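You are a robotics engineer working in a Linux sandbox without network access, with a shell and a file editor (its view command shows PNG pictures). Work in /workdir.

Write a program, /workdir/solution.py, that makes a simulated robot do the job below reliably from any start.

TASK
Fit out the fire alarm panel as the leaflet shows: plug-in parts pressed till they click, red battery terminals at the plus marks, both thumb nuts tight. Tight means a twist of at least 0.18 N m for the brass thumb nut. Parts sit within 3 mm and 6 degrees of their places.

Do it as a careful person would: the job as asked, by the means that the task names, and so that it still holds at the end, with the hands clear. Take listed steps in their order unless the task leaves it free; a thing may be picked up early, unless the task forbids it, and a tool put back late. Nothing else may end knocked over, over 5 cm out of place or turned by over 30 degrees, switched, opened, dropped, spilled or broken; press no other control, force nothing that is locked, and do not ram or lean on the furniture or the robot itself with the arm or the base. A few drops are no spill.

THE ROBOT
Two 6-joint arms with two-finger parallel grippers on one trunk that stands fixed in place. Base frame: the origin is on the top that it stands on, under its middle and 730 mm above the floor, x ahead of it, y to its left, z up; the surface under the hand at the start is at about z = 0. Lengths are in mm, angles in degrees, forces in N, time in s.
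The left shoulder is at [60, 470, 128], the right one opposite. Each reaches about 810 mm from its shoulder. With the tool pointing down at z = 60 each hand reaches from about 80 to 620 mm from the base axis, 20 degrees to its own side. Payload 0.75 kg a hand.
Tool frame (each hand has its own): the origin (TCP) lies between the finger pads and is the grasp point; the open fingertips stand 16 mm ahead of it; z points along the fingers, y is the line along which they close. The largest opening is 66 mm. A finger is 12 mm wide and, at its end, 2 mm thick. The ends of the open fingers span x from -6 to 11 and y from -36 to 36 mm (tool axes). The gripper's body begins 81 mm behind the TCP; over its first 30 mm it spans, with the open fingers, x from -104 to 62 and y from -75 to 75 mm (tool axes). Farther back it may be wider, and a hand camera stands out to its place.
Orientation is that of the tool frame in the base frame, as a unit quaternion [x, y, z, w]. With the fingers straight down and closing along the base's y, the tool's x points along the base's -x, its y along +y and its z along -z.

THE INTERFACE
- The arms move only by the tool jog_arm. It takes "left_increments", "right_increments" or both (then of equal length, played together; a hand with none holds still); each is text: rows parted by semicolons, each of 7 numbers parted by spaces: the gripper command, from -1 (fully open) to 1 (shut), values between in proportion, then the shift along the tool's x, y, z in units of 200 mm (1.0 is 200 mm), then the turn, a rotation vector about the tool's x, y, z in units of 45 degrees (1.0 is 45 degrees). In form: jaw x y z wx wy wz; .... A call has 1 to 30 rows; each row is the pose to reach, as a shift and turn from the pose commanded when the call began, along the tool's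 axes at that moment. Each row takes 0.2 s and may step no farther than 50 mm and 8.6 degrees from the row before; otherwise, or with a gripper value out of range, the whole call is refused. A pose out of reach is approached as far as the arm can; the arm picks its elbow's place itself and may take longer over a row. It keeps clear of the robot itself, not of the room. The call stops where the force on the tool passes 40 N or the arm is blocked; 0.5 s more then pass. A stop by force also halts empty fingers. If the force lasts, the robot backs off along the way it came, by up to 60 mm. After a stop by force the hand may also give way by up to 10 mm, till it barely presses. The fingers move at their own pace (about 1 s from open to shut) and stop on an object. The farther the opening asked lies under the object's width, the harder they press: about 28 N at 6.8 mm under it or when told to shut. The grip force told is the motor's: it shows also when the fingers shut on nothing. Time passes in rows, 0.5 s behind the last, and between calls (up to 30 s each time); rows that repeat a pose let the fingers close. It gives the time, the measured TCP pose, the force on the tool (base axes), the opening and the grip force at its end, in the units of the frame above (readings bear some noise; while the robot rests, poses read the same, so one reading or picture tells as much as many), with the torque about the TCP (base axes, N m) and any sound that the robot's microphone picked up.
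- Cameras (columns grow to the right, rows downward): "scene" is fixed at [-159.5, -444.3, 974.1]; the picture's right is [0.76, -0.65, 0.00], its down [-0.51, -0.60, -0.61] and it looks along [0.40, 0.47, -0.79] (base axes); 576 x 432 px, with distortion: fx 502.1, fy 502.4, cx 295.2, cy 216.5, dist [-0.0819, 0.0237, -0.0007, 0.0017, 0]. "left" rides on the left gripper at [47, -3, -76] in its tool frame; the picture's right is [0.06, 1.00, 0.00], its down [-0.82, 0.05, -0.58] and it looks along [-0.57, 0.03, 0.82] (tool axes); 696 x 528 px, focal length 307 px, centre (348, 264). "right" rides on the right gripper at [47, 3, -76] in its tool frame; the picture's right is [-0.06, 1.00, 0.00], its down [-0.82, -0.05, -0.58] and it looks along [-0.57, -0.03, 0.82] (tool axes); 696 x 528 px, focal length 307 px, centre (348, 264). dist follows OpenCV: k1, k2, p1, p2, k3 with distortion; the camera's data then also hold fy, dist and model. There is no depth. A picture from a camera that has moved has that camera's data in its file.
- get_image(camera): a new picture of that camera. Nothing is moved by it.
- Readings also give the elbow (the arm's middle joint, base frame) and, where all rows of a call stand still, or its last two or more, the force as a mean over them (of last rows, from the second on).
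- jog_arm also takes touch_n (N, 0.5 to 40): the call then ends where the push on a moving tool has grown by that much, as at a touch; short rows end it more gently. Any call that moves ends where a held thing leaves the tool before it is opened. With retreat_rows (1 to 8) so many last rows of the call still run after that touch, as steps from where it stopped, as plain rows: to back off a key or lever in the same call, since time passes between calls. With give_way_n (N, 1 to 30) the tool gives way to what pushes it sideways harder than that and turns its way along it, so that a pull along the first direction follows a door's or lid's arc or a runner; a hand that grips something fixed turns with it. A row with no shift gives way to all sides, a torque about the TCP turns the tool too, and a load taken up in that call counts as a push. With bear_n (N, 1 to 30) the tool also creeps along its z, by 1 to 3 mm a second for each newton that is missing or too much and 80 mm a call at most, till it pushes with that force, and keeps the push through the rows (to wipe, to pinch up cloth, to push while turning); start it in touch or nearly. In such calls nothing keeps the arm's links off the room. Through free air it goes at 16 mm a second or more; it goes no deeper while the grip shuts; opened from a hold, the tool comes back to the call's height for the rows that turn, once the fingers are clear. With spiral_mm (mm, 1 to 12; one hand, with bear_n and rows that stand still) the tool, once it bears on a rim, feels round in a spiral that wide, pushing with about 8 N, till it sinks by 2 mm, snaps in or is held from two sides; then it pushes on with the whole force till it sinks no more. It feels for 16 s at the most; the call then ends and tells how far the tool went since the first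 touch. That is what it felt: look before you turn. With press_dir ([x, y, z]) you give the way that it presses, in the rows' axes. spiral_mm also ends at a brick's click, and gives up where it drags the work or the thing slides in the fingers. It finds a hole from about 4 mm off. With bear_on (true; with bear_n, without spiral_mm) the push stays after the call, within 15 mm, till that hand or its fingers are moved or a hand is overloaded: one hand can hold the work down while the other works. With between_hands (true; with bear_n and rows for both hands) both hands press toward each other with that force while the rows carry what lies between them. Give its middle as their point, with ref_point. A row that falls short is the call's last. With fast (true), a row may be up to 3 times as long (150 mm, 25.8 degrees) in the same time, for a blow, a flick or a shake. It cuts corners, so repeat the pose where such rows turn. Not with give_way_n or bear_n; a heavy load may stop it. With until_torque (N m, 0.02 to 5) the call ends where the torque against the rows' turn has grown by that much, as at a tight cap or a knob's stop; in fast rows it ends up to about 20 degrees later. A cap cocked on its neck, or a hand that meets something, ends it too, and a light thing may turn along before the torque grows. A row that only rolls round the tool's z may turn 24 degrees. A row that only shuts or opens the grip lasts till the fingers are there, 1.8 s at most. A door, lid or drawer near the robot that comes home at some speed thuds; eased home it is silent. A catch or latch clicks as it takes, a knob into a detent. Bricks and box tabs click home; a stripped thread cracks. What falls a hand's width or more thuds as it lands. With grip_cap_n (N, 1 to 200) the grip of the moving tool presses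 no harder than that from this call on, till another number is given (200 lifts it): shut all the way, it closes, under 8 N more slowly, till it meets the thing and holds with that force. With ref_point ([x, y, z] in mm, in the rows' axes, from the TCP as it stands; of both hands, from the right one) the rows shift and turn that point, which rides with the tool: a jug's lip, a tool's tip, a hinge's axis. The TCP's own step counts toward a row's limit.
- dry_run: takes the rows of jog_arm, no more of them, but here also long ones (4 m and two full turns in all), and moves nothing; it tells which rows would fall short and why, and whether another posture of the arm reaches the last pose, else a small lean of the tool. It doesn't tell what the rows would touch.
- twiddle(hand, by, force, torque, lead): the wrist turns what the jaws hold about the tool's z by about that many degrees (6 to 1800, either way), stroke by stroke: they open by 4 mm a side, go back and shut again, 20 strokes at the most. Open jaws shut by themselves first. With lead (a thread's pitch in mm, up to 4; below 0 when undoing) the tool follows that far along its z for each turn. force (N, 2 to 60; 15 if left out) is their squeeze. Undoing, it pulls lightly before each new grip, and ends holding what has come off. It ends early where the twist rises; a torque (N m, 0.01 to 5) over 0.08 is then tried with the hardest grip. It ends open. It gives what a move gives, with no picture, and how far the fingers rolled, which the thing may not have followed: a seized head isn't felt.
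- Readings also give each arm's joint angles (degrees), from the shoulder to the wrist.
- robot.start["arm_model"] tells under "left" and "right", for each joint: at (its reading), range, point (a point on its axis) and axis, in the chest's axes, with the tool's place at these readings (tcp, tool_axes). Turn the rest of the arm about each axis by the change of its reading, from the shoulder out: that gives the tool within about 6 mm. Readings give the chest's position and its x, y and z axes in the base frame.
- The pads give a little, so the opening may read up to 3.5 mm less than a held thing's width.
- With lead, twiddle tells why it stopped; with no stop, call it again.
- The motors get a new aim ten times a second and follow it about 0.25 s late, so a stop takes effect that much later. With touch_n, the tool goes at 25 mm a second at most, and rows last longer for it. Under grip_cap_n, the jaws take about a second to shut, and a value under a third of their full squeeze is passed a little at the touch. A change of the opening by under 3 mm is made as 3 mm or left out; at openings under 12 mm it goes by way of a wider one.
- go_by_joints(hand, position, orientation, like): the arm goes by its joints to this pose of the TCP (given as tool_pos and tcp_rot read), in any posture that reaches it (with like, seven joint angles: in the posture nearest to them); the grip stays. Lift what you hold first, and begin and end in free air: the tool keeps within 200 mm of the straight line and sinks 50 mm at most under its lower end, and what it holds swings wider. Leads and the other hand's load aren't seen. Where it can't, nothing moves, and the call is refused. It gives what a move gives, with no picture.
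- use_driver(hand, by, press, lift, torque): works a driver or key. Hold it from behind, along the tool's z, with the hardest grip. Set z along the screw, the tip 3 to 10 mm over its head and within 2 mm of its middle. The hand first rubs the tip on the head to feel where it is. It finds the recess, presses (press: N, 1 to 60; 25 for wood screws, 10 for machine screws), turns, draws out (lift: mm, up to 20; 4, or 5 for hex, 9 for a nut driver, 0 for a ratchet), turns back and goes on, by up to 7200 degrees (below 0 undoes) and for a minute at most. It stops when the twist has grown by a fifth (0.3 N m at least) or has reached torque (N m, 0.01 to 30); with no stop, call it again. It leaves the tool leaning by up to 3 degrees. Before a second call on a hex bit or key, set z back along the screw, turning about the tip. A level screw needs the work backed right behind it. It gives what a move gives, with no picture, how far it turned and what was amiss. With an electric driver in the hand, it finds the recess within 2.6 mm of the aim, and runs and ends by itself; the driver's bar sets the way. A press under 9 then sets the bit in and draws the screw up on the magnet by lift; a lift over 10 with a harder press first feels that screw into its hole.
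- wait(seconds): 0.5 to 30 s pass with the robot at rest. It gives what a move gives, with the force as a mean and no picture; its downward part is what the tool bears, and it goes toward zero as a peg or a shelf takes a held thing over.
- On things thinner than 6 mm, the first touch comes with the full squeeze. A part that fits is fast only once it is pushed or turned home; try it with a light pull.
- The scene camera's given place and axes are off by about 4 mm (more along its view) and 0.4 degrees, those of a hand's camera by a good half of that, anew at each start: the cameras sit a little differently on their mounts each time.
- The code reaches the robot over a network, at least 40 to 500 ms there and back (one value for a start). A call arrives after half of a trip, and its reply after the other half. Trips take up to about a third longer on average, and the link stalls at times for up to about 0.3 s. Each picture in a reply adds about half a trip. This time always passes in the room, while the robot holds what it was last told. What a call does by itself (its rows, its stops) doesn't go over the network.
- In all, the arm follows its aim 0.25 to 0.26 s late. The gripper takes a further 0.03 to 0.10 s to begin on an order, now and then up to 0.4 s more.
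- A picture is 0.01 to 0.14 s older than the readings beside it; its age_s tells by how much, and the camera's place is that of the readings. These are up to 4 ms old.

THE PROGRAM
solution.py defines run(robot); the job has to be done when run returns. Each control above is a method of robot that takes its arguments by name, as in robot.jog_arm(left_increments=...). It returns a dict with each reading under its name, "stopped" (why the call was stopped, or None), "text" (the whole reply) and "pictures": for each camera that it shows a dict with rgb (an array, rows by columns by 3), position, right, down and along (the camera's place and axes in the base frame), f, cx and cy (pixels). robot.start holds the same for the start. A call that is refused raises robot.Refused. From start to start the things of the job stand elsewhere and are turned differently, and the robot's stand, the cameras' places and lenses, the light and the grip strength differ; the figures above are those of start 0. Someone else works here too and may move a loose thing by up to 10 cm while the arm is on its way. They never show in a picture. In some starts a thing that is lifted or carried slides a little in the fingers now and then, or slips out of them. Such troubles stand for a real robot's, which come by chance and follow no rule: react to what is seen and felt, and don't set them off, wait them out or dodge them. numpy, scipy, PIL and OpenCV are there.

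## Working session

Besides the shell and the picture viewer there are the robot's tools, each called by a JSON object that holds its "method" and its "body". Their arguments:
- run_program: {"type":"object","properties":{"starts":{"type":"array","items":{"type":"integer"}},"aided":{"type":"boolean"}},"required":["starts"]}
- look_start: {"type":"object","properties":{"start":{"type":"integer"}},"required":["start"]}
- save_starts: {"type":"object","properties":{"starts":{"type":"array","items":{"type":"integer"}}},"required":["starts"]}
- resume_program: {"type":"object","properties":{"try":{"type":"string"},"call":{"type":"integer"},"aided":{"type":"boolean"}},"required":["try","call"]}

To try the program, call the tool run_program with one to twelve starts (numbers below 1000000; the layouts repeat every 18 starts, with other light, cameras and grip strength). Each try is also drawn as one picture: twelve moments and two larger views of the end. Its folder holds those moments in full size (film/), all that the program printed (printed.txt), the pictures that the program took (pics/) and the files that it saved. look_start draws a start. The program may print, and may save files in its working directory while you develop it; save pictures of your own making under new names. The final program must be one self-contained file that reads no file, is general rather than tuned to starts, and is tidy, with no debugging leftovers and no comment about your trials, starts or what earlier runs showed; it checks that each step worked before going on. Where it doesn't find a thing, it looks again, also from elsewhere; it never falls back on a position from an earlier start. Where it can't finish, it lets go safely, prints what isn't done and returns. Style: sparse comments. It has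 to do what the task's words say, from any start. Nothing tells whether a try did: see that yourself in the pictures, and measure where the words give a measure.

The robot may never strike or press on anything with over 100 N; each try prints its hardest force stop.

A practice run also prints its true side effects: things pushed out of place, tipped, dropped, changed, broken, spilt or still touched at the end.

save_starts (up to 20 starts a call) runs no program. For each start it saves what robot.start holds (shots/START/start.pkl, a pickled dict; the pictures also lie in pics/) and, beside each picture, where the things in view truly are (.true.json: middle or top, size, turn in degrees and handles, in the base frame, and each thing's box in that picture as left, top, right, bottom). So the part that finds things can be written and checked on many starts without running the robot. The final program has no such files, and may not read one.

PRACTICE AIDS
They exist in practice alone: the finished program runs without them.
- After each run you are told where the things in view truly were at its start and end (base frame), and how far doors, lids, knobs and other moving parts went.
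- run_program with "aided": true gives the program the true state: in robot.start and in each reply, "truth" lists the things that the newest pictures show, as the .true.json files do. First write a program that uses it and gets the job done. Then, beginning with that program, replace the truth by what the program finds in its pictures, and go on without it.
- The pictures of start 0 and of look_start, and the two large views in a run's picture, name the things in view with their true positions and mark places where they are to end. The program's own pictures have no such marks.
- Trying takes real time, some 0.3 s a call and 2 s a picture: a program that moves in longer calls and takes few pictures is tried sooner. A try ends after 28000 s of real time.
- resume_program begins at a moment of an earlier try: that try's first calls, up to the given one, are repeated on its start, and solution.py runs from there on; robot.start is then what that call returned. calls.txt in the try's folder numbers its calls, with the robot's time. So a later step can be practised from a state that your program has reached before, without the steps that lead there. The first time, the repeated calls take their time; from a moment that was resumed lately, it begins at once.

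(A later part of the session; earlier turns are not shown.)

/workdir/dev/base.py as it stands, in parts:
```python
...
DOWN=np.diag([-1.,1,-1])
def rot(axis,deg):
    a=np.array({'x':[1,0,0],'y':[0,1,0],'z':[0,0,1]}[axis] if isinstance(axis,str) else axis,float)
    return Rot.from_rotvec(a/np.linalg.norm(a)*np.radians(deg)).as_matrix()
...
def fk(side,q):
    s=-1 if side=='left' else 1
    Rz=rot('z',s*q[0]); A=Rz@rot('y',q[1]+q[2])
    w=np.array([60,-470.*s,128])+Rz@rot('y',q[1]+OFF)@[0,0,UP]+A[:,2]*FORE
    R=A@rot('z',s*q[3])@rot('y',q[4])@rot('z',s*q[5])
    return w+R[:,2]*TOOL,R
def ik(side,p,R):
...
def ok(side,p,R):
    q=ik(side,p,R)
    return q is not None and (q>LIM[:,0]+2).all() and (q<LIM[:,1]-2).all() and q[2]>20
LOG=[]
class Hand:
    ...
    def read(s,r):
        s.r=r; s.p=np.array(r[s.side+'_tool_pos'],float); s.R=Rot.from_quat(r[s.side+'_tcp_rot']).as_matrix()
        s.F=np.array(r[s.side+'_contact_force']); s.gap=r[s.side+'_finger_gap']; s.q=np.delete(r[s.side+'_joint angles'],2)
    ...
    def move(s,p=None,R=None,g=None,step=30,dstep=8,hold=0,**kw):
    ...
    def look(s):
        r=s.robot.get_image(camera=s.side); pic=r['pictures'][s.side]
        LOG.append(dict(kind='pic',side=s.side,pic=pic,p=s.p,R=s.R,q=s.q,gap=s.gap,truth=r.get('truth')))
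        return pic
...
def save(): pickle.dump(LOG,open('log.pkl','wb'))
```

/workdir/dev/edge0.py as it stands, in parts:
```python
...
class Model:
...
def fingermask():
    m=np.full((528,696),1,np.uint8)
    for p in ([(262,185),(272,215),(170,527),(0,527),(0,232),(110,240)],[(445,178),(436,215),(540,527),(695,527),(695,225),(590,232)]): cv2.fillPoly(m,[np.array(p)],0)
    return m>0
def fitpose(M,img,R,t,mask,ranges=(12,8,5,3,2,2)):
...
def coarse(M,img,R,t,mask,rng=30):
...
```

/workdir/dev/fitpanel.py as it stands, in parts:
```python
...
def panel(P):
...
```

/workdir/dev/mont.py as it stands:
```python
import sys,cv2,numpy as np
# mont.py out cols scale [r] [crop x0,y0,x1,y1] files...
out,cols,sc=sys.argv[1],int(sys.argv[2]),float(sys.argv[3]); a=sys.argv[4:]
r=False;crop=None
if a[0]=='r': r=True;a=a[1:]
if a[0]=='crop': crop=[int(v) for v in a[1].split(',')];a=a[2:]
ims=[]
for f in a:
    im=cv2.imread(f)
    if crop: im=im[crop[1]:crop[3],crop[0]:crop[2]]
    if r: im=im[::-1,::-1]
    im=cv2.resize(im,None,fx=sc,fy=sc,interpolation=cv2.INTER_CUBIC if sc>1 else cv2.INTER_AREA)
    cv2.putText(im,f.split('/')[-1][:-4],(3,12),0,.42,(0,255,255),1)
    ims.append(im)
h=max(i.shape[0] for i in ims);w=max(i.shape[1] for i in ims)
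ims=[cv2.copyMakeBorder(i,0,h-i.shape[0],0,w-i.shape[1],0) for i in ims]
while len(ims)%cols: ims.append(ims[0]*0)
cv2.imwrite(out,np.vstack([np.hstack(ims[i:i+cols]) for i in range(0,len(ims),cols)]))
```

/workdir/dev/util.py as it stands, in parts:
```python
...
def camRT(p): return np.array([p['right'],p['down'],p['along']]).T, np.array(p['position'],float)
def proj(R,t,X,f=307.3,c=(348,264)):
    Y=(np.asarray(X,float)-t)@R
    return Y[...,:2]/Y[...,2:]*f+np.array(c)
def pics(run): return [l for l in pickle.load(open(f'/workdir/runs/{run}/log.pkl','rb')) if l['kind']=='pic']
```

View /tmp/a.png

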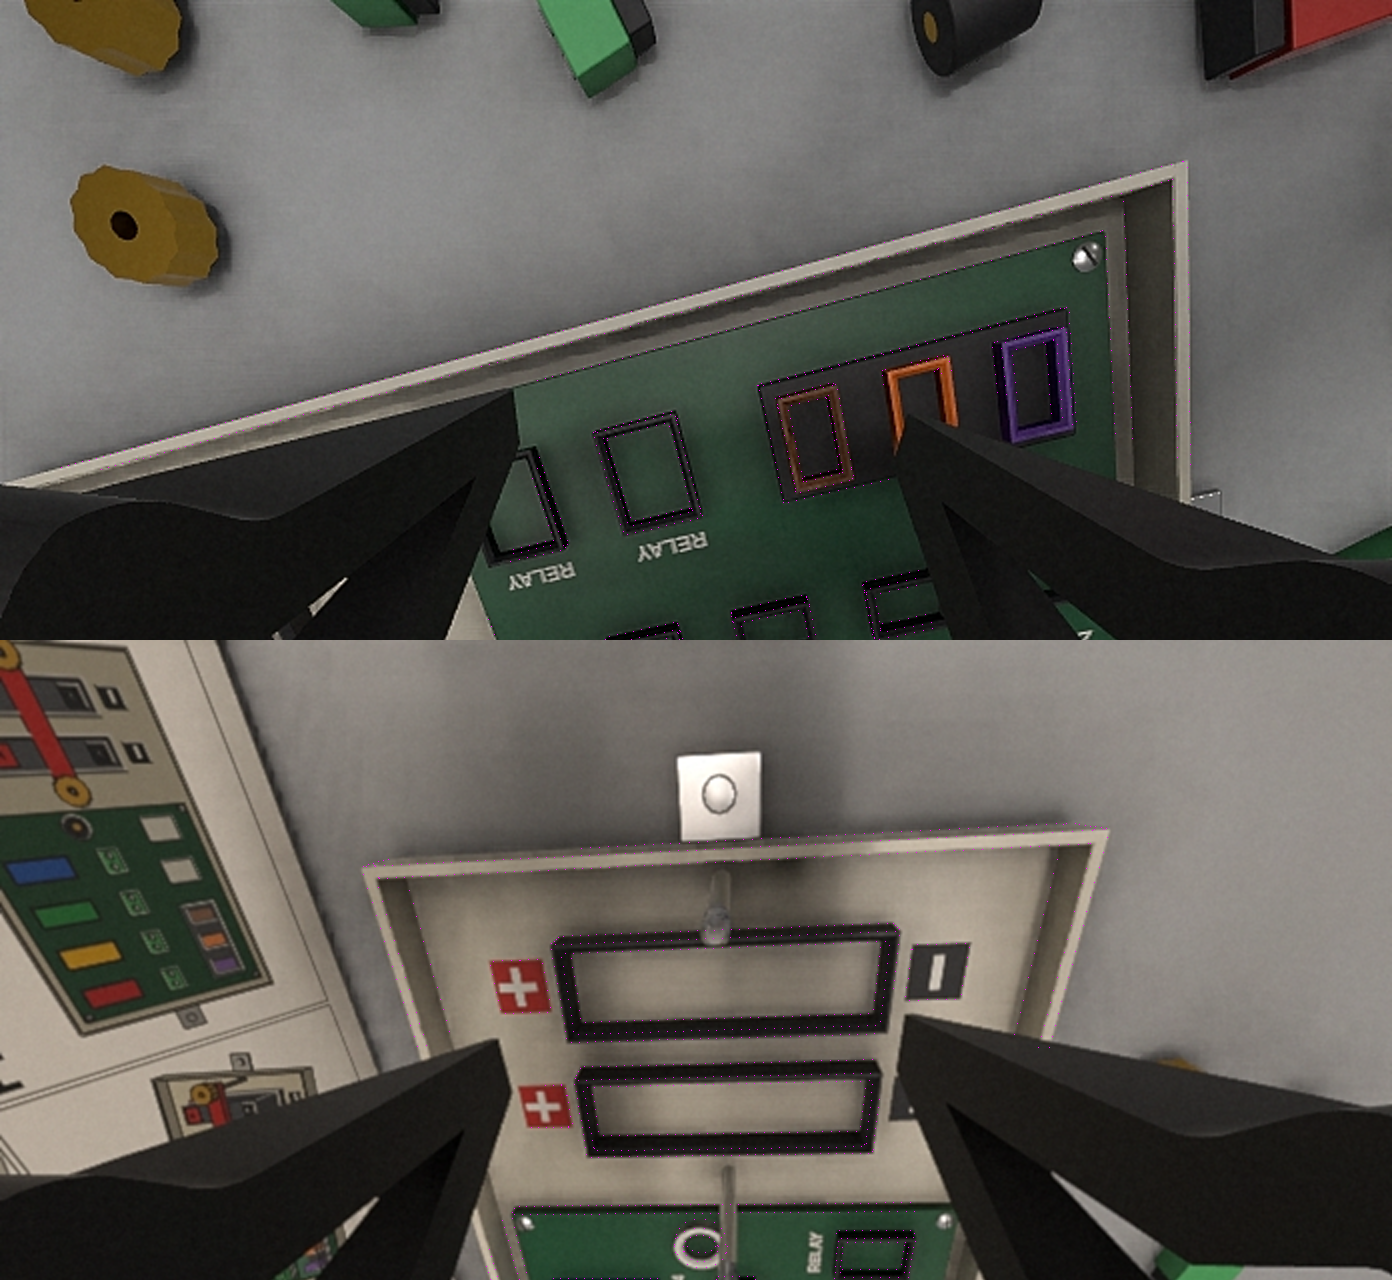

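```bash
cd /workdir/dev; echo $PYTHONPATH; cat > t1.py <<'E'
from fitpanel import *
P,cams=pickle.load(open('/tmp/panel.pkl','rb')); L=pics('004_start0')
M=Model(panel(P)); mask=fingermask()
for i in (6,7):
    img=L[i]['pic']['rgb'].astype(np.float32)
    R,t=camRT(L[i]['pic']); t=t-[389,55,0]
    R5,t5=camRT(L[5]['pic']); dR=cams[5][0]@R5.T
    R,t=coarse(M,img,dR@R,t+cams[5][1]+[389,55,0]-t5,mask,40); R,t,q,n=fitpose(M,img,R,t,mask); cams[i]=(R,t); print(i,q,n)
pickle.dump((P,cams),open('/tmp/panel.pkl','wb'))
for i,(R,t) in cams.items():
    R0,t0=camRT(L[i]['pic']); l=L[i]
    dR=R@R0.T; tcp=t+[389,55,0]+dR@(l['p']-t0)
    print(i,l['side'][0],'dtcp',tcp-l['p'],'rot',Rot.from_matrix(dR).as_rotvec(degrees=True),'rot tool',l['R'].T@Rot.from_matrix(dR).as_rotvec(degrees=True),'q',l['q'],l['R'].T@(t0-l['p']))
E
python3 t1.py
```

```text
6 0.8032675289312458 1469
7 0.8196078431372549 1020
0 l dtcp [-3.51  3.77  6.84] rot [-3.57  2.46  1.14] rot tool [3.75 2.45 0.14] q [ 40.5  27.8  61.9  13.  105.3  42. ] [ 46.83  -3.27 -75.97]
1 l dtcp [-6.9   6.23  3.31] rot [-3.07  2.83  1.63] rot tool [ 4.41 -0.14 -0.79] q [47.5 27.8 70.4  0.1 93.   2.7] [ 46.81  -3.28 -75.92]
2 l dtcp [-5.54  4.83  4.26] rot [-3.56  2.33  2.15] rot tool [ 4.44  0.96 -1.43] q [38.5 28.8 75.5  3.  84.9 17.8] [ 46.55  -3.25 -75.73]
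3 l dtcp [-3.66  2.65  6.43] rot [-3.29  2.3   2.76] rot tool [ 4.04  2.33 -1.43] q [41.2 24.  86.8 12.6 85.4 38.4] [ 46.57  -3.44 -76.06]
4 l dtcp [-5.54  4.93  5.  ] rot [-2.75  2.95  2.16] rot tool [ 4.01  1.87 -1.16] q [51.4 31.8 71.9  7.3 89.4 30.8] [ 46.32  -3.11 -76.13]
5 l dtcp [-6.75  8.16  3.51] rot [-3.05  2.65  2.17] rot tool [ 4.07 -0.28 -2.1 ] q [45.9 31.7 73.3 -0.2 76.1  1. ] [ 46.32  -2.83 -75.66]
6 l dtcp [-5.9  10.28  2.88] rot [-3.15  2.49  2.58] rot tool [ 2.54 -3.17 -2.51] q [ 42.7  23.1  87.6  -0.3  70.4 -47.1] [ 46.69  -2.72 -75.66]
7 l dtcp [-6.58 10.36  2.14] rot [-2.59  2.93  2.12] rot tool [ 3.46 -0.78 -2.7 ] q [53.7 22.8 81.7  0.8 66.7 -6.8] [ 46.14  -2.9  -76.04]
21 r dtcp [-0.62  7.12  0.67] rot [-1.09 -2.79 -0.03] rot tool [ 1.07 -2.78  0.25] q [ 54.2  39.   42.8   7.3 104.4  55.5] [ 46.59   3.33 -74.92]
22 r dtcp [0.46 8.17 2.57] rot [-1.06 -2.67  0.92] rot tool [ 2.65 -1.16 -0.84] q [53.6 27.8 72.1 -0.8 81.7  8.8] [ 47.05   2.76 -74.72]
23 r dtcp [0.31 8.42 2.28] rot [-1.24 -2.53  0.71] rot tool [ 2.54  1.23 -0.68] q [ 49.1  30.7  64.9  -0.8  84.8 -40.6] [ 46.77   2.74 -74.76]
24 r dtcp [-0.12  8.36  2.31] rot [-0.86 -2.65  0.26] rot tool [ 2.73 -0.57 -0.21] q [56.9 40.3 45.8 -0.9 94.8 -3.3] [ 46.72   2.98 -75.25]
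```

```bash
cd /workdir/dev; cat > t2.py <<'E'
from fitpanel import *
from base import fk,ik,rot
P,cams=pickle.load(open('/tmp/panel.pkl','rb')); L=pics('004_start0')
def mount(side):
    Rs=[];ts=[]
    for i in range(18):
        d=pickle.load(open(f'/workdir/shots/{i}/start.pkl','rb')); Rt=Rot.from_quat(d[side+'_tcp_rot']).as_matrix(); R,t=camRT(d['pictures'][side])
        Rs.append(Rt.T@R); ts.append(Rt.T@(t-d[side+'_tool_pos']))
    print(side,np.mean(ts,0),np.std(ts,0),np.round(Rot.from_matrix(Rs).mean().as_matrix(),4).tolist(),np.std(Rs,0).max())
    return Rot.from_matrix(Rs).mean().as_matrix(),np.mean(ts,0)
MT={s:mount(s) for s in('left','right')}
def res(x,pr=True):
    out=[]
    Rp=rot('z',x[2]); tp=np.array([389+x[0],55+x[1],x[3]])
    for i,(R,t) in cams.items():
        s=L[i]['side']; k=4 if s=='left' else 16
        R0,t0=camRT(L[i]['pic']); Rt=R0@MT[s][0].T; q=ik(s,t0-Rt@MT[s][1],Rt)
        p,Rt=fk(s,q+x[k:k+6]); Rc=Rt@Rot.from_rotvec(x[k+9:k+12],degrees=True).as_matrix()@MT[s][0]; tc=p+Rt@(MT[s][1]+x[k+6:k+9])
        out.append(np.r_[(Rp@t+tp-tc)/.5,Rot.from_matrix(Rp@R@Rc.T).as_rotvec(degrees=True)/.15])
    if not pr: return np.array(out)*[.5,.5,.5,.15,.15,.15]
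    sd=np.r_[6,6,1,1,([3]*6+[1.5]*3+[.2]*3)*2]
    return np.r_[np.ravel(out),x/sd]
x=least_squares(res,np.zeros(28)).x
print(x[:4],x[4:16],x[16:],sep='\n'); print(res(x,False))
E
python3 t2.py
```

```text
left [ 47.    -2.84 -75.96] [0.75 0.66 0.24] [[0.0601, -0.8168, -0.5738], [0.9982, 0.049, 0.0349], [-0.0004, -0.5749, 0.8182]] 0.0012671082067739607
right [ 47.03   2.85 -74.59] [0.32 0.38 0.17] [[-0.0601, -0.8166, -0.574], [0.9982, -0.049, -0.0347], [0.0002, -0.5751, 0.8181]] 0.0015286591722115629
[ 3.45 -7.06  0.43 -0.14]
[-1.74 -0.42  0.76  4.21 -0.63 -0.24  2.45 -2.62 -2.59  0.   -0.02  0.04]
[ 0.83  0.13 -0.56 -2.82 -0.22 -0.05 -0.3  -0.86 -0.07 -0.04 -0.09  0.01]
[[ 0.07 -0.05  0.18 -0.07 -0.02 -0.06]
 [ 0.11 -0.46  0.05  0.04 -0.04 -0.04]
 [ 0.26  0.15  0.17 -0.12  0.06  0.01]
 [ 0.18  0.11  0.09 -0.08 -0.01  0.07]
 [-0.05 -0.16 -0.34  0.11 -0.04  0.02]
 [-0.43  0.19  0.33  0.03 -0.03  0.02]
 [ 0.32  0.12  0.14 -0.02  0.07  0.03]
 [-0.48  0.18 -0.59  0.08 -0.1  -0.01]
 [ 0.08 -0.07 -0.07 -0.03 -0.06 -0.03]
 [-0.12 -0.02  0.2  -0.02 -0.01 -0.  ]
 [ 0.09  0.15 -0.13  0.01 -0.02  0.01]
 [-0.05 -0.09 -0.01  0.03  0.07  0.02]]
```

```bash
cd /workdir
cat dev/base.py > solution.py; cat >> solution.py <<'E'
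def run(robot):
    L=Hand(robot,'left'); Rr=Hand(robot,'right')
    def goq(H,q):
        p,R=fk(H.side,q); H.move(p,R)
    def go(H,p,R):
        if not ok(H.side,p,R): print('unreach',p); return
        w=Rot.from_matrix(R@H.cR.T).as_rotvec(degrees=True)
        q0,q1=ik(H.side,H.cp,H.cR),ik(H.side,p,R)
        for k in (1,2,3): goq(H,q0+(q1-q0)*k/3)
        H.look()
    # tilted views of the panel
    for pos,yaw,tilt in [((370,150,130),0,-40),((370,130,130),-45,-25),((370,130,130),45,-40),((370,130,130),-90,-40),((370,130,130),-135,-40),((330,130,130),-180,-40),((230,150,120),0,35),((350,290,120),-90,35),((340,20,120),100,30),((390,130,130),-180,0),((250,330,150),-60,20),((300,100,200),0,0)]:
        go(L,np.array(pos,float),rot('z',yaw)@rot('y',-tilt)@DOWN)
    # finger gaps
    L.move([200,-0,200],rot('y',-0)@DOWN)
    L.move([230,300,150],DOWN)
    for g in (-1,-.4,0.2,.6,1):
        L.move(g=g,hold=6); L.look()
    L.move(g=-1,hold=4)
    # friction steps
    for pos in ([230,300,80],[420,90,80]):
        L.move(pos,DOWN); q0=ik('left',pos,DOWN); q=q0.copy()
        for s in [-1,-1,-1,-.3,-.3,.3,.3,.3,.3,.3,.3,.3,.3,1,-.3,-.3,-.3,-.3,-.3,-.3,-.3,-.3]:
            q=q+s*np.array([1,1,1,1,1,1]); goq(L,q)
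    L.move([300,200,200],DOWN)
    # right hand: calibration views, then silhouettes
    L.move([250,350,250],DOWN)
    for pos,yaw,tilt in [((340,-120,150),0,-10),((340,-60,130),60,0),((340,-60,130),120,-30),((250,-150,150),45,30)]:
        go(Rr,np.array(pos,float),rot('z',yaw)@rot('y',-tilt)@DOWN)
    Rr.move([250,-100,170],DOWN)
    R=rot('z',-90)@rot('y',-45)@DOWN
    L.move([250,130,290],R)
    for yaw in (-60,0,45,90,135,180):
        Rr.move([250,-100,170],rot('z',yaw)@DOWN,hold=1); L.look(); LOG[-1]['other']=(Rr.p,Rr.R,Rr.q,Rr.gap)
    Rr.move(g=1,hold=6); L.look(); LOG[-1]['other']=(Rr.p,Rr.R,Rr.q,Rr.gap)
    Rr.move([250,-100,170],rot('z',90)@DOWN,hold=1); L.look(); LOG[-1]['other']=(Rr.p,Rr.R,Rr.q,Rr.gap)
    save()
E
```

```text
(no output)
```

{"method": "run_program", "body": {"starts": [0]}}

```text
start 0: the program ran to its end; ended at 205 s after 139 calls; force stops 0; side effects: none; picture: runs/005_start0/film.png
truly, at the start (base frame, mm): standby battery middle [426.0, -213.0, 29.0], turned -86.0 degrees; standby battery middle [438.0, -320.0, 29.0], turned 113.0 degrees; red clamp bar middle [335.0, -273.0, 5.0], turned -78.0 degrees; red zone module middle [250.0, 251.0, 9.0], turned -86.0 degrees; green terminal plug middle [123.0, 151.0, 8.0], turned -147.0 degrees; yellow zone module middle [202.0, 421.0, 9.0], turned 10.0 degrees; green terminal plug middle [225.0, 95.0, 8.0], turned 14.0 degrees; green zone module middle [424.0, 292.0, 9.0], turned 109.0 degrees; green terminal plug middle [182.0, 168.0, 8.0], turned 94.0 degrees; blue zone module middle [361.0, 490.0, 9.0], turned 147.0 degrees; green terminal plug middle [201.0, 49.0, 8.0], turned -13.0 degrees; purple fuse middle [553.0, 421.0, 6.0], turned 35.0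 degrees; orange fuse middle [492.0, 272.0, 6.0], turned -148.0 degrees; brown fuse middle [333.0, 308.0, 6.0], turned 118.0 degrees; white relay middle [288.0, 320.0, 11.0], turned 90.0 degrees; white relay middle [582.0, 315.0, 11.0], turned -14.0 degrees
truly, at the end (base frame, mm): standby battery middle [426.0, -213.0, 29.0], turned -86.0 degrees; standby battery middle [438.0, -320.0, 29.0], turned 113.0 degrees; red clamp bar middle [335.0, -273.0, 5.0], turned -78.0 degrees; red zone module middle [250.0, 251.0, 9.0], turned -86.0 degrees; green terminal plug middle [123.0, 151.0, 8.0], turned -147.0 degrees; yellow zone module middle [202.0, 421.0, 9.0], turned 10.0 degrees; green terminal plug middle [225.0, 95.0, 8.0], turned 14.0 degrees; green zone module middle [424.0, 292.0, 9.0], turned 109.0 degrees; green terminal plug middle [182.0, 168.0, 8.0], turned 94.0 degrees; blue zone module middle [361.0, 490.0, 9.0], turned 147.0 degrees; green terminal plug middle [201.0, 49.0, 8.0], turned -13.0 degrees; purple fuse middle [553.0, 421.0, 6.0], turned 35.0 degrees; orange fuse middle [492.0, 272.0, 6.0], turned -148.0 degrees; brown fuse middle [333.0, 308.0, 6.0], turned 118.0 degrees; white relay middle [288.0, 320.0, 11.0], turned 90.0 degrees; white relay middle [582.0, 315.0, 11.0], turned -14.0 degrees
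1.1] gap 66.0 dq [ 0.26 -0.23  1.03 -0.62 -0.42 -0.03] None
r t 157.4 cmd [ 341.3 -100.6  143. ] err [-0.4 -4.2 -3.5] F [-2.8 -2.9 -1.2] gap 66.0 dq [ 0.12 -0.04  0.7  -0.75  0.15  0.39] None
r t 158.9 cmd [341.3 -80.6 136.3] err [-0.6 -4.6 -3.6] F [-2.2 -3.  -1.1] gap 66.0 dq [-0.03  0.15  0.57 -0.47  0.43  0.21] None
r t 160.4 cmd [340. -60. 130.] err [-0.4 -3.2 -3.3] F [-2.4 -3.5 -0.7] gap 66.0 dq [ 0.13  0.35  0.14 -0.9   0.61  0.63] None
r t 162.5 cmd [341.5 -61.  125.5] err [ 0.2 -2.7 -3.8] F [-3.5 -4.4 -1.6] gap 66.0 dq [ 0.07  0.13  0.63 -0.52 -0.17  0.28] None
r t 164.1 cmd [342.1 -61.1 125.6] err [ 0.6 -2.4 -3.8] F [-2.  -4.7 -0.4] gap 66.0 dq [ 0.02  0.21  0.51 -0.53 -0.04  0.24] None
r t 165.6 cmd [340. -60. 130.] err [ 2.1 -2.4 -4. ] F [-1.8 -5.3 -1.5] gap 66.0 dq [-0.14  0.6  -0.   -0.55  0.18 -0.11] None
r t 168.0 cmd [326.3 -74.6 149.2] err [  2.4  -0.5 -11.4] F [1.6 4.3 0.5] gap 66.0 dq [ 0.    1.71 -0.31 -0.71  0.3  -0.13] None
r t 169.8 cmd [ 293.9 -105.5  156.6] err [ 3.6  0.8 -8.3] F [1.7 3.  0.3] gap 66.0 dq [-0.06  1.62 -0.63 -0.76  0.22 -0.26] None
r t 171.7 cmd [ 250. -150.  150.] err [ 2.4 -0.2 -4.8] F [0.9 2.6 0.6] gap 66.0 dq [-0.02  1.22 -0.54 -0.72  0.53 -0.19] None
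r t 174.7 cmd [ 250. -100.  170.] err [ 0.2 -3.4 -3.9] F [-1.4 -2.8 -0.4] gap 66.0 dq [ 0.28 -0.11  0.99 -1.1  -0.48 -0.12] None
l t 178.2 cmd [250. 130. 290.] err [-1.1  4.8 -3.7] F [-2.   1.6 -1. ] gap 66.0 dq [ 0.   -0.7   0.88 -1.05 -0.09  0.12] None
r t 180.9 cmd [ 250. -100.  170.] err [ 1.1 -2.1 -3.5] F [-0.7 -1.9 -0.3] gap 66.0 dq [ 0.08  0.29  0.29 -0.8   0.02  0.28] None
r t 184.2 cmd [ 250. -100.  170.] err [ 0.9 -1.6 -3.5] F [-0.7  0.3  0.6] gap 66.0 dq [ 0.08  0.29  0.19 -0.8   0.02  0.28] None
r t 187.3 cmd [ 250. -100.  170.] err [ 1.3 -1.9 -3.7] F [ 0.4 -0.5  0.5] gap 66.0 dq [ 0.18  0.29  0.19 -0.9   0.02  0.78] None
r t 190.3 cmd [ 250. -100.  170.] err [ 1.1 -2.1 -3.9] F [-0.2 -0.4  0.8] gap 66.0 dq [ 0.18  0.39  0.19 -1.    0.12  0.68] None
r t 193.3 cmd [ 250. -100.  170.] err [ 0.7 -2.2 -3.9] F [-1.5 -1.9 -0.7] gap 66.0 dq [ 0.18  0.39  0.19 -0.9   0.22  0.68] None
r t 196.3 cmd [ 250. -100.  170.] err [ 1.6 -1.3 -3.8] F [-0.1  0.3  0.1] gap 66.0 dq [ 0.18  0.39  0.19 -1.1  -0.08  0.78] None
r t 200.1 cmd [ 250. -100.  170.] err [ 0.9 -1.1 -3.8] F [ 0.6  0.1 -0.1] gap 0.0 dq [ 0.28  0.39  0.19 -0.9  -0.08  0.38] None
r t 204.2 cmd [ 250. -100.  170.] err [ 1.4 -1.9 -3.7] F [-0.9 -1.2 -1.1] gap 0.0 dq [ 0.18  0.39  0.09 -1.    0.12  0.18] None
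```

```bash
cd /workdir/runs/005_start0; grep -v None printed.txt | head; python3 - <<'E'
import pickle,cv2,os
L=[l for l in pickle.load(open('log.pkl','rb')) if l['kind']=='pic']
os.makedirs('p',exist_ok=True)
for i,l in enumerate(L): cv2.imwrite(f'p/{i:02d}.png',l['pic']['rgb'][...,::-1])
print(len(L),[(i,l['side'][0],l['gap']) for i,l in enumerate(L)])
E
```

```text
unreach [340.  20. 120.]
28 [(0, 'l', 66.0), (1, 'l', 66.0), (2, 'l', 66.0), (3, 'l', 66.0), (4, 'l', 66.0), (5, 'l', 66.0), (6, 'l', 66.0), (7, 'l', 66.0), (8, 'l', 66.0), (9, 'l', 66.0), (10, 'l', 66.0), (11, 'l', 66.0), (12, 'l', 46.0), (13, 'l', 26.0), (14, 'l', 13.0), (15, 'l', 0.0), (16, 'r', 66.0), (17, 'r', 66.0), (18, 'r', 66.0), (19, 'r', 66.0), (20, 'l', 66.0), (21, 'l', 66.0), (22, 'l', 66.0), (23, 'l', 66.0), (24, 'l', 66.0), (25, 'l', 66.0), (26, 'l', 66.0), (27, 'l', 66.0)]
```

```bash
cd /workdir/runs/005_start0; python3 /workdir/dev/mont.py /tmp/a.png 4 0.66 r p/2[0-7].png p/1[2-5].png
```

```text
(no output)
```

View /tmp/a.png

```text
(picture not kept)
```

```bash
cd /workdir/dev; cat > t3.py <<'E'
exec(open('t2.py').read().split('def res')[0])
x0=np.array([3.45,-7.06,.43,-.14,-1.74,-0.42,0.76,4.21,-0.63,-0.24,2.45,-2.62,-2.59,0,0,0,0.83,0.13,-0.56,-2.82,-0.22,-0.05,-0.3,-0.86,-0.07,0,0,0])
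L2=pics('005_start0'); M=Model(panel(P)); mask=fingermask()
def qof(l):
    s=l['side']; R0,t0=camRT(l['pic']); Rt=R0@MT[s][0].T; return ik(s,t0-Rt@MT[s][1],Rt)
obs=[(L[i]['side'],qof(L[i]),*cams[i]) for i in cams]
Rp=rot('z',x0[2]); tp=np.array([389+x0[0],55+x0[1],x0[3]])
for i in list(range(11))+[16,17,18,19]:
    l=L2[i]; s=l['side']; k=4 if s=='left' else 16; q=qof(l)
    p,Rt=fk(s,q+x0[k:k+6]); Rc=Rp.T@Rt@MT[s][0]; tc=Rp.T@(p+Rt@(MT[s][1]+x0[k+6:k+9])-tp)
    img=l['pic']['rgb'].astype(np.float32)
    R,t=coarse(M,img,Rc,tc,mask,30); R,t,qq,n=fitpose(M,img,R,t,mask)
    print(i,s[0],q.round(),round(qq,2),n,t-tc,Rot.from_matrix(R@Rc.T).as_rotvec(degrees=True))
    if qq>.55: obs.append((s,q,R,t))
pickle.dump((obs,MT),open('/tmp/obs.pkl','wb'))
E
python3 t3.py
```

```text
left [ 47.    -2.84 -75.96] [0.75 0.66 0.24] [[0.0601, -0.8168, -0.5738], [0.9982, 0.049, 0.0349], [-0.0004, -0.5749, 0.8182]] 0.0012671082067739607
right [ 47.03   2.85 -74.59] [0.32 0.38 0.17] [[-0.0601, -0.8166, -0.574], [0.9982, -0.049, -0.0347], [0.0002, -0.5751, 0.8181]] 0.0015286591722115629
0 l [ 36.  42.  54.  24. 116.  41.] 0.85 1011 [ 1.15 -0.01 -0.2 ] [-0.14  0.08 -0.02]
1 l [ 47.  42.  48.   1. 115.   3.] 0.83 977 [ 0.72 -0.47 -0.14] [-0.01  0.09 -0.07]
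2 l [32. 27. 81. 38. 85. 69.] 0.82 1273 [0.44 0.8  0.19] [-0.15 -0.04  0.  ]
3 l [ 56.  48.  42. -25. 122. -41.] 0.83 976 [-0.15 -1.53 -0.61] [ 0.19  0.05 -0.02]
4 l [ 63.  30.  77. -38.  89. -66.] 0.86 920 [-1.05 -1.34 -0.73] [ 0.34 -0.    0.03]
5 l [ 67.   9. 108. -46.  56. -88.] 0.85 1096 [-1.47 -1.02 -0.66] [ 0.42 -0.08 -0.01]
6 l [ 80.   1. 118. -41.  61. 100.] 0.82 833 [-1.95 -0.01 -1.74] [ 0.57 -0.39  0.06]
7 l [ 13.  -5. 124.  41.  58. -98.] 0.87 933 [0.23 0.95 0.35] [-0.42 -0.1   0.13]
8 l [  46.   24.   75.   -0.   81. -134.] 0.82 937 [-0.25 -1.22  0.02] [ 0.08  0.08 -0.07]
9 l [ 28. -33. 137.  12.  59. -37.] 0.91 812 [-0.5  -0.06  0.36] [-0.22 -0.11  0.04]
10 l [57. 16. 74. -0. 90. 57.] 0.88 1034 [-1.17 -0.78 -0.43] [ 0.26 -0.11 -0.07]
16 r [48. 23. 74.  7. 90. 48.] 0.86 518 [ 0.6   0.48 -0.14] [-0.16 -0.19 -0.07]
17 r [56. 29. 67. -1. 85. -4.] 0.84 1076 [-0.06 -0.39 -0.03] [ 0.09 -0.    0.  ]
18 r [ 65.  43.  48. -26. 106. -58.] 0.82 797 [-0.98  1.07 -0.46] [ 0.14 -0.07  0.14]
19 r [ 64. -11. 123. -16.  41.  28.] 0.73 766 [-0.38 -2.29 -0.15] [0.15 0.22 0.15]
```

```bash
cd /workdir/dev; cat > t4.py <<'E'
from fitpanel import *
from base import fk,ik,rot
obs,MT=pickle.load(open('/tmp/obs.pkl','rb'))
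def load(q):
    a=np.radians(q); A=rot('y',q[1]+q[2]); B=A@rot('z',q[3]); Cc=B@rot('y',q[4]); z=Cc[:,2]
    m=np.cross(z,[0,0,-1])
    t3=m@A[:,2]; t4=m@B[:,1]; t2=A[0,2]+.15*m[1]; t1=t2+1.3*np.sin(a[1]+.197)
    return np.array([0,t1,t2,t3,t4,0])
def cam(s,q,x):
    p,Rt=fk(s,q+x[:6]+x[12:18]*load(q)); return Rt@Rot.from_rotvec(x[9:12],degrees=True).as_matrix()@MT[s][0],p+Rt@(MT[s][1]+x[6:9]),p,Rt
def res(x,pr=True):
    out=[]; Rp=rot('z',x[2]); tp=np.array([389+x[0],55+x[1],x[3]])
    for s,q,R,t in obs:
        Rc,tc,_,_=cam(s,q,x[4:22] if s=='left' else x[22:])
        out.append(np.r_[(Rp@t+tp-tc)/.5,Rot.from_matrix(Rp@R@Rc.T).as_rotvec(degrees=True)/.15])
    if not pr: return np.array(out)*[.5,.5,.5,.15,.15,.15]
    sd=np.r_[6,6,1,1,([3]*6+[2]*3+[.2]*3+[1]*6)*2]
    return np.r_[np.ravel(out),x/sd]
x=least_squares(res,np.zeros(40)).x
print(x[:4],x[4:22],x[22:],sep='\n'); r=res(x,False); print(r.std(0),abs(r).max(0))
pickle.dump(x,open('/tmp/cal0.pkl','wb'))
L2=pics('005_start0'); out=[]
def qof(l):
    s=l['side']; R0,t0=camRT(l['pic']); Rt=R0@MT[s][0].T; return ik(s,t0-Rt@MT[s][1],Rt)
for i,ax in ((21,0),(23,1),(27,1)):
    l=L2[i]; Rc,tc,_,_=cam('left',qof(l),x[4:22]); _,_,p,Rt=cam('right',l['other'][2],x[22:])
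    g=np.arange(-130,80,.4) if ax==0 else np.arange(-90,90,.4); zz=np.arange(-200,30,.4); G,Z=np.meshgrid(g,zz); X=np.zeros(G.shape+(3,)); X[...,ax]=G; X[...,2]=Z
    uv=proj(Rc,tc,X@Rt.T+p).astype(np.float32); im=cv2.remap(l['pic']['rgb'][...,::-1],uv,None,cv2.INTER_CUBIC)
    im=(255*(im/255.)**.55).astype(np.uint8)
    for v in range(-200,81,20):
        cv2.line(im,(int((v-g[0])/.4),0),(int((v-g[0])/.4),999),(0,0,255) if v==0 else (255,255,0),1); cv2.line(im,(0,int((v+200)/.4)),(999,int((v+200)/.4)),(0,0,255) if v==0 else (255,255,0),1)
    out.append(im)
cv2.imwrite('/tmp/a.png',np.hstack(out))
M=[l for l in pickle.load(open('/workdir/runs/005_start0/log.pkl','rb')) if l['kind']=='move' and l['side']=='left']
for l in M[41:87]:
    if abs(l['cp'][2]-80)<60:
        qc=ik('left',l['cp'],l['cR']); r=l['r']; q=ik('left',np.array(r['left_tool_pos']),Rot.from_quat(r['left_tcp_rot']).as_matrix())
        if abs(l['cp'][0]-420)<60: print(qc[:1],q-qc)
E
python3 t4.py
```

```text
[ 3.24 -7.59  0.18  1.42]
[-1.64 -0.1   0.96  4.24 -0.56 -0.42  2.63 -2.25 -4.9  -0.05 -0.15  0.02  0.   -0.07 -0.35 -0.46 -0.15  0.  ]
[ 0.89 -0.23 -0.23 -2.87 -0.34  0.26 -0.24 -0.93 -1.89 -0.06 -0.07  0.01 -0.    0.11 -0.02  0.28  0.29  0.  ]
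[0.31 0.27 0.39 0.09 0.07 0.04] [0.78 0.58 1.2  0.18 0.18 0.12]
[46.55] [-0.08 -0.8   1.15 -0.66 -0.33 -0.07]
[45.55] [ 0.2   0.51  0.19 -0.42  0.62  0.44]
[44.55] [ 0.14  1.57 -0.47 -0.19  0.91  0.15]
[43.55] [ 0.21  1.27  0.48 -0.14  0.53  0.25]
[43.25] [0.19 1.48 0.22 0.06 0.64 0.24]
[42.95] [ 0.34  1.55  0.23 -0.16  0.55  0.35]
[43.25] [ 0.08  1.18 -0.28 -0.55  0.29  0.2 ]
[43.55] [ 0.08  0.76 -0.15 -0.49 -0.04  0.16]
[43.85] [-0.12  0.51 -0.52 -0.25  0.1   0.09]
[44.15] [-0.12  0.24 -0.9  -0.27  0.19  0.04]
[44.45] [ 0.01 -0.11 -0.33 -0.47 -0.1   0.18]
[44.75] [-0.01 -0.19 -0.42 -0.64  0.    0.13]
[45.05] [-0.22 -0.12 -0.55 -0.38 -0.11 -0.04]
[45.35] [ 0.01  0.16 -0.63 -0.55  0.44  0.17]
[46.35] [-0.16  0.41 -1.73 -0.48  0.8  -0.06]
[46.05] [ 0.16  0.72 -1.15 -0.27  0.57  0.29]
[45.75] [ 0.05  0.98 -0.72 -0.13  0.61  0.2 ]
[45.45] [ 0.21  1.21 -0.63 -0.32  0.55  0.33]
[45.15] [ 0.23  1.54 -0.48 -0.1   0.56  0.25]
[44.85] [ 0.21  1.74 -0.35 -0.11  0.63  0.17]
[44.55] [ 0.15  1.65 -0.26 -0.03  0.47  0.14]
[44.25] [ 0.1   1.38 -0.13 -0.1   0.11  0.15]
[43.95] [ 0.25  1.68 -0.41 -0.27  0.65  0.24]
```

View /tmp/a.png

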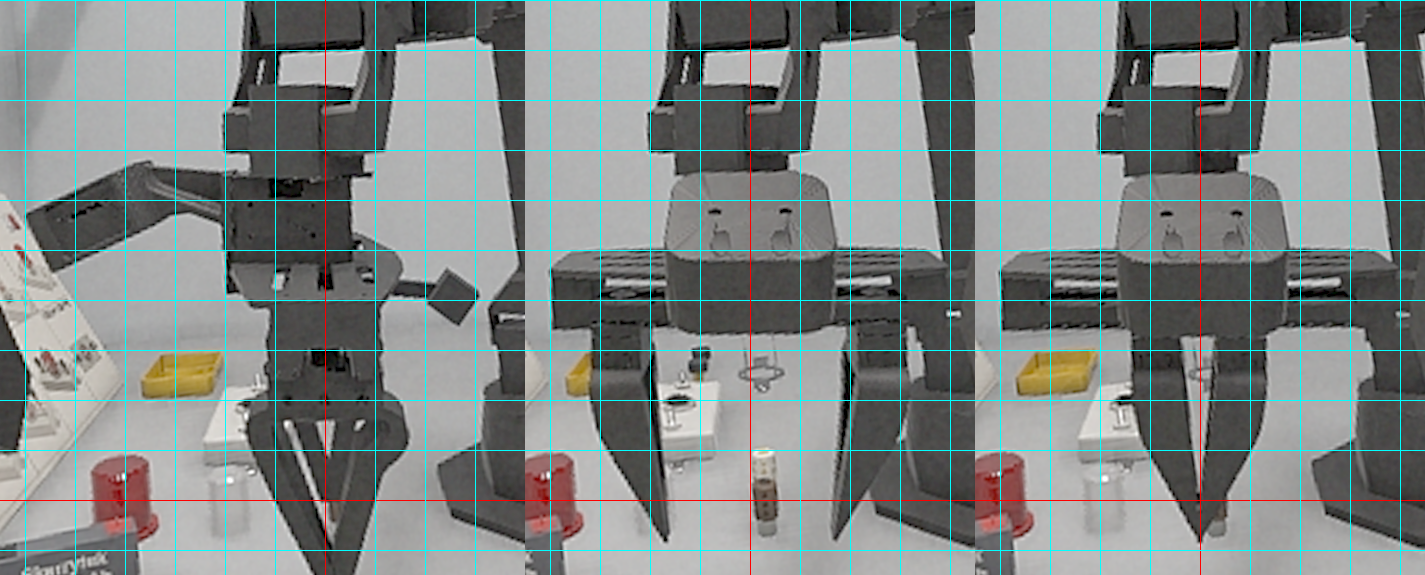

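```bash
cd /workdir/runs/005_start0; sed -n '43,66p' printed.txt | sed 's/cmd.*err/err/; s/gap 66.0//; s/None//' ; sed -n '69,88p' printed.txt | sed 's/.*dq//; s/None//' | tr '\n' ' '; cd /workdir; python3 - <<'E'
import cv2,numpy as np
out=[]
for f in ['runs/005_start0/p/11.png','shots/2/pics/000_left.png','shots/3/pics/000_left.png','shots/5/pics/000_right.png']:
    im=cv2.imread(f); im=(255*(im/255.)**.6).astype(np.uint8)
    out.append(cv2.resize(np.hstack([im[175:275,190:290],im[175:275,420:520]]),None,fx=4,fy=4,interpolation=cv2.INTER_CUBIC))
cv2.imwrite('/tmp/a.png',np.vstack([np.hstack(out[:2]),np.hstack(out[2:])]))
E
```

```text
l t 91.7 err [ 2.5 -2.1  3.5] F [ 0.1 -0.3  1.9]  dq [ 0.3  -0.27 -0.56 -0.5   0.13  0.3 ] 
l t 92.8 err [-1.6  2.5 -4.8] F [-0.5 -0.2  0.1]  dq [ 0.    0.83  0.24 -0.2   0.13  0.3 ] 
l t 93.9 err [-1.2  2.  -4.8] F [ 0.4  0.3 -1.2]  dq [-0.1   0.93  0.14 -0.1   0.13 -0.  ] 
l t 95.1 err [-1.9  2.4 -5. ] F [ 0.1  0.  -1.5]  dq [ 0.    0.53  0.34 -0.1   0.03 -0.3 ] 
l t 96.2 err [-1.9  2.3 -4.9] F [ 0.2 -0.7 -1. ]  dq [ 0.1   0.63  0.34 -0.3   0.13 -0.1 ] 
l t 97.3 err [-1.3  2.3 -3.7] F [-0.1 -0.7 -0.6]  dq [-0.1   0.23  0.34 -0.    0.03 -0.3 ] 
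l t 98.5 err [1.1 1.4 0. ] F [-0.7  1.  -0.6]  dq [-0.2  -0.07  0.04 -0.3  -0.17 -0.1 ] 
l t 99.6 err [ 1.5 -0.3  2.9] F [ 0.2 -0.7 -0.4]  dq [ 0.   -0.37 -0.26 -0.2  -0.07 -0.  ] 
l t 100.7 err [ 3.2 -0.8  3.8] F [-0.2 -0.5  0.6]  dq [-0.   -0.37 -0.46 -0.4  -0.17  0.1 ] 
l t 101.8 err [ 4.3 -0.6  3.9] F [ 0.  -0.6  1.3]  dq [-0.3  -0.37 -0.46 -0.3  -0.37 -0.2 ] 
l t 102.9 err [ 3.7 -0.9  3.7] F [-0.6  0.7  0.1]  dq [ 0.   -0.37 -0.36 -0.6  -0.37  0.4 ] 
l t 104.1 err [3.8 0.1 3.3] F [ 0.4 -0.6  1.5]  dq [-0.3  -0.47 -0.16 -0.5  -0.47  0.2 ] 
l t 105.3 err [ 4.  -0.2  3. ] F [1.  0.4 0.7]  dq [-0.4  -0.37 -0.36 -0.3  -0.37  0.  ] 
l t 106.4 err [ 3.3 -0.9  3.2] F [0.5 0.6 0.3]  dq [ 0.   -0.17 -0.46 -0.6  -0.17  0.4 ] 
l t 107.6 err [ 5.1 -0.9  3.6] F [-0.1  0.1  1.3]  dq [-0.3  -0.27 -0.56 -0.5  -0.27 -0.1 ] 
l t 108.7 err [ 1.2 -0.2  0.6] F [ 0.8 -0.5  0.3]  dq [ 0.    0.03 -0.16 -0.2   0.03  0.3 ] 
l t 109.8 err [-1.5  1.7 -2. ] F [-0.2 -0.5 -0.8]  dq [ 0.3   0.33  0.14 -0.4   0.33  0.5 ] 
l t 111.0 err [-1.8  2.1 -3.6] F [ 0.4 -0.6 -1.3]  dq [ 0.1   0.53  0.24 -0.2   0.13  0.3 ] 
l t 112.2 err [-2.5  1.4 -3.5] F [-0.1 -0.9 -1.4]  dq [0.1  0.53 0.24 0.1  0.23 0.3 ] 
l t 113.3 err [-2.6  2.3 -4.4] F [ 0.   1.  -1.2]  dq [ 0.2   0.53  0.34 -0.2   0.23  0.2 ] 
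l t 114.4 err [-2.5  2.2 -3.8] F [ 0.  -0.2 -1.6]  dq [ 0.    0.43  0.24  0.1   0.33 -0.  ] 
l t 115.6 err [-3.   2.3 -4.7] F [ 0.7 -0.9 -2.2]  dq [ 0.2   0.53  0.44 -0.2   0.23 -0.  ] 
l t 116.8 err [-2.9  2.7 -4.6] F [ 0.3 -0.4 -1.2]  dq [-0.    0.33  0.64  0.    0.03 -0.3 ] 
l t 119.5 err [-0.1  4.4  1.4] F [-2.2  2.5 -0.3]  dq [-0.05 -0.58  0.85 -0.6  -0.07 -0.05] 
 [ 0.15  1.42  0.35 -0.1   0.63  0.25]   [0.15 1.52 0.15 0.2  0.63 0.15]   [ 0.35  1.52  0.25 -0.1   0.53  0.25]   [ 0.05  1.22 -0.25 -0.5   0.23  0.15]   [ 0.05  0.92 -0.35 -0.4   0.03  0.05]   [-0.15  0.62 -0.65 -0.2   0.13 -0.05]   [-0.15  0.32 -0.95 -0.3   0.13  0.05]   [-0.05  0.02 -0.55 -0.4   0.03  0.15]   [-0.05  0.02 -0.75 -0.6   0.23  0.05]   [-0.25  0.02 -0.75 -0.3   0.03 -0.05]   [ 0.05  0.22 -0.75 -0.5   0.43  0.15]   [-0.15  0.42 -1.75 -0.5   0.73 -0.15]   [ 0.15  0.82 -1.15 -0.2   0.53  0.25]   [ 0.05  1.12 -0.85 -0.    0.63  0.15]   [ 0.15  1.32 -0.85 -0.3   0.73  0.25]   [ 0.25  1.62 -0.55 -0.1   0.53  0.25]   [ 0.15  1.82 -0.55 -0.1   0.73  0.15]   [ 0.15  1.72 -0.35  0.    0.43  0.05]   [ 0.05  1.52 -0.35  0.    0.33  0.05]   [ 0.25  1.82 -0.55 -0.3   0.73  0.25]  
```

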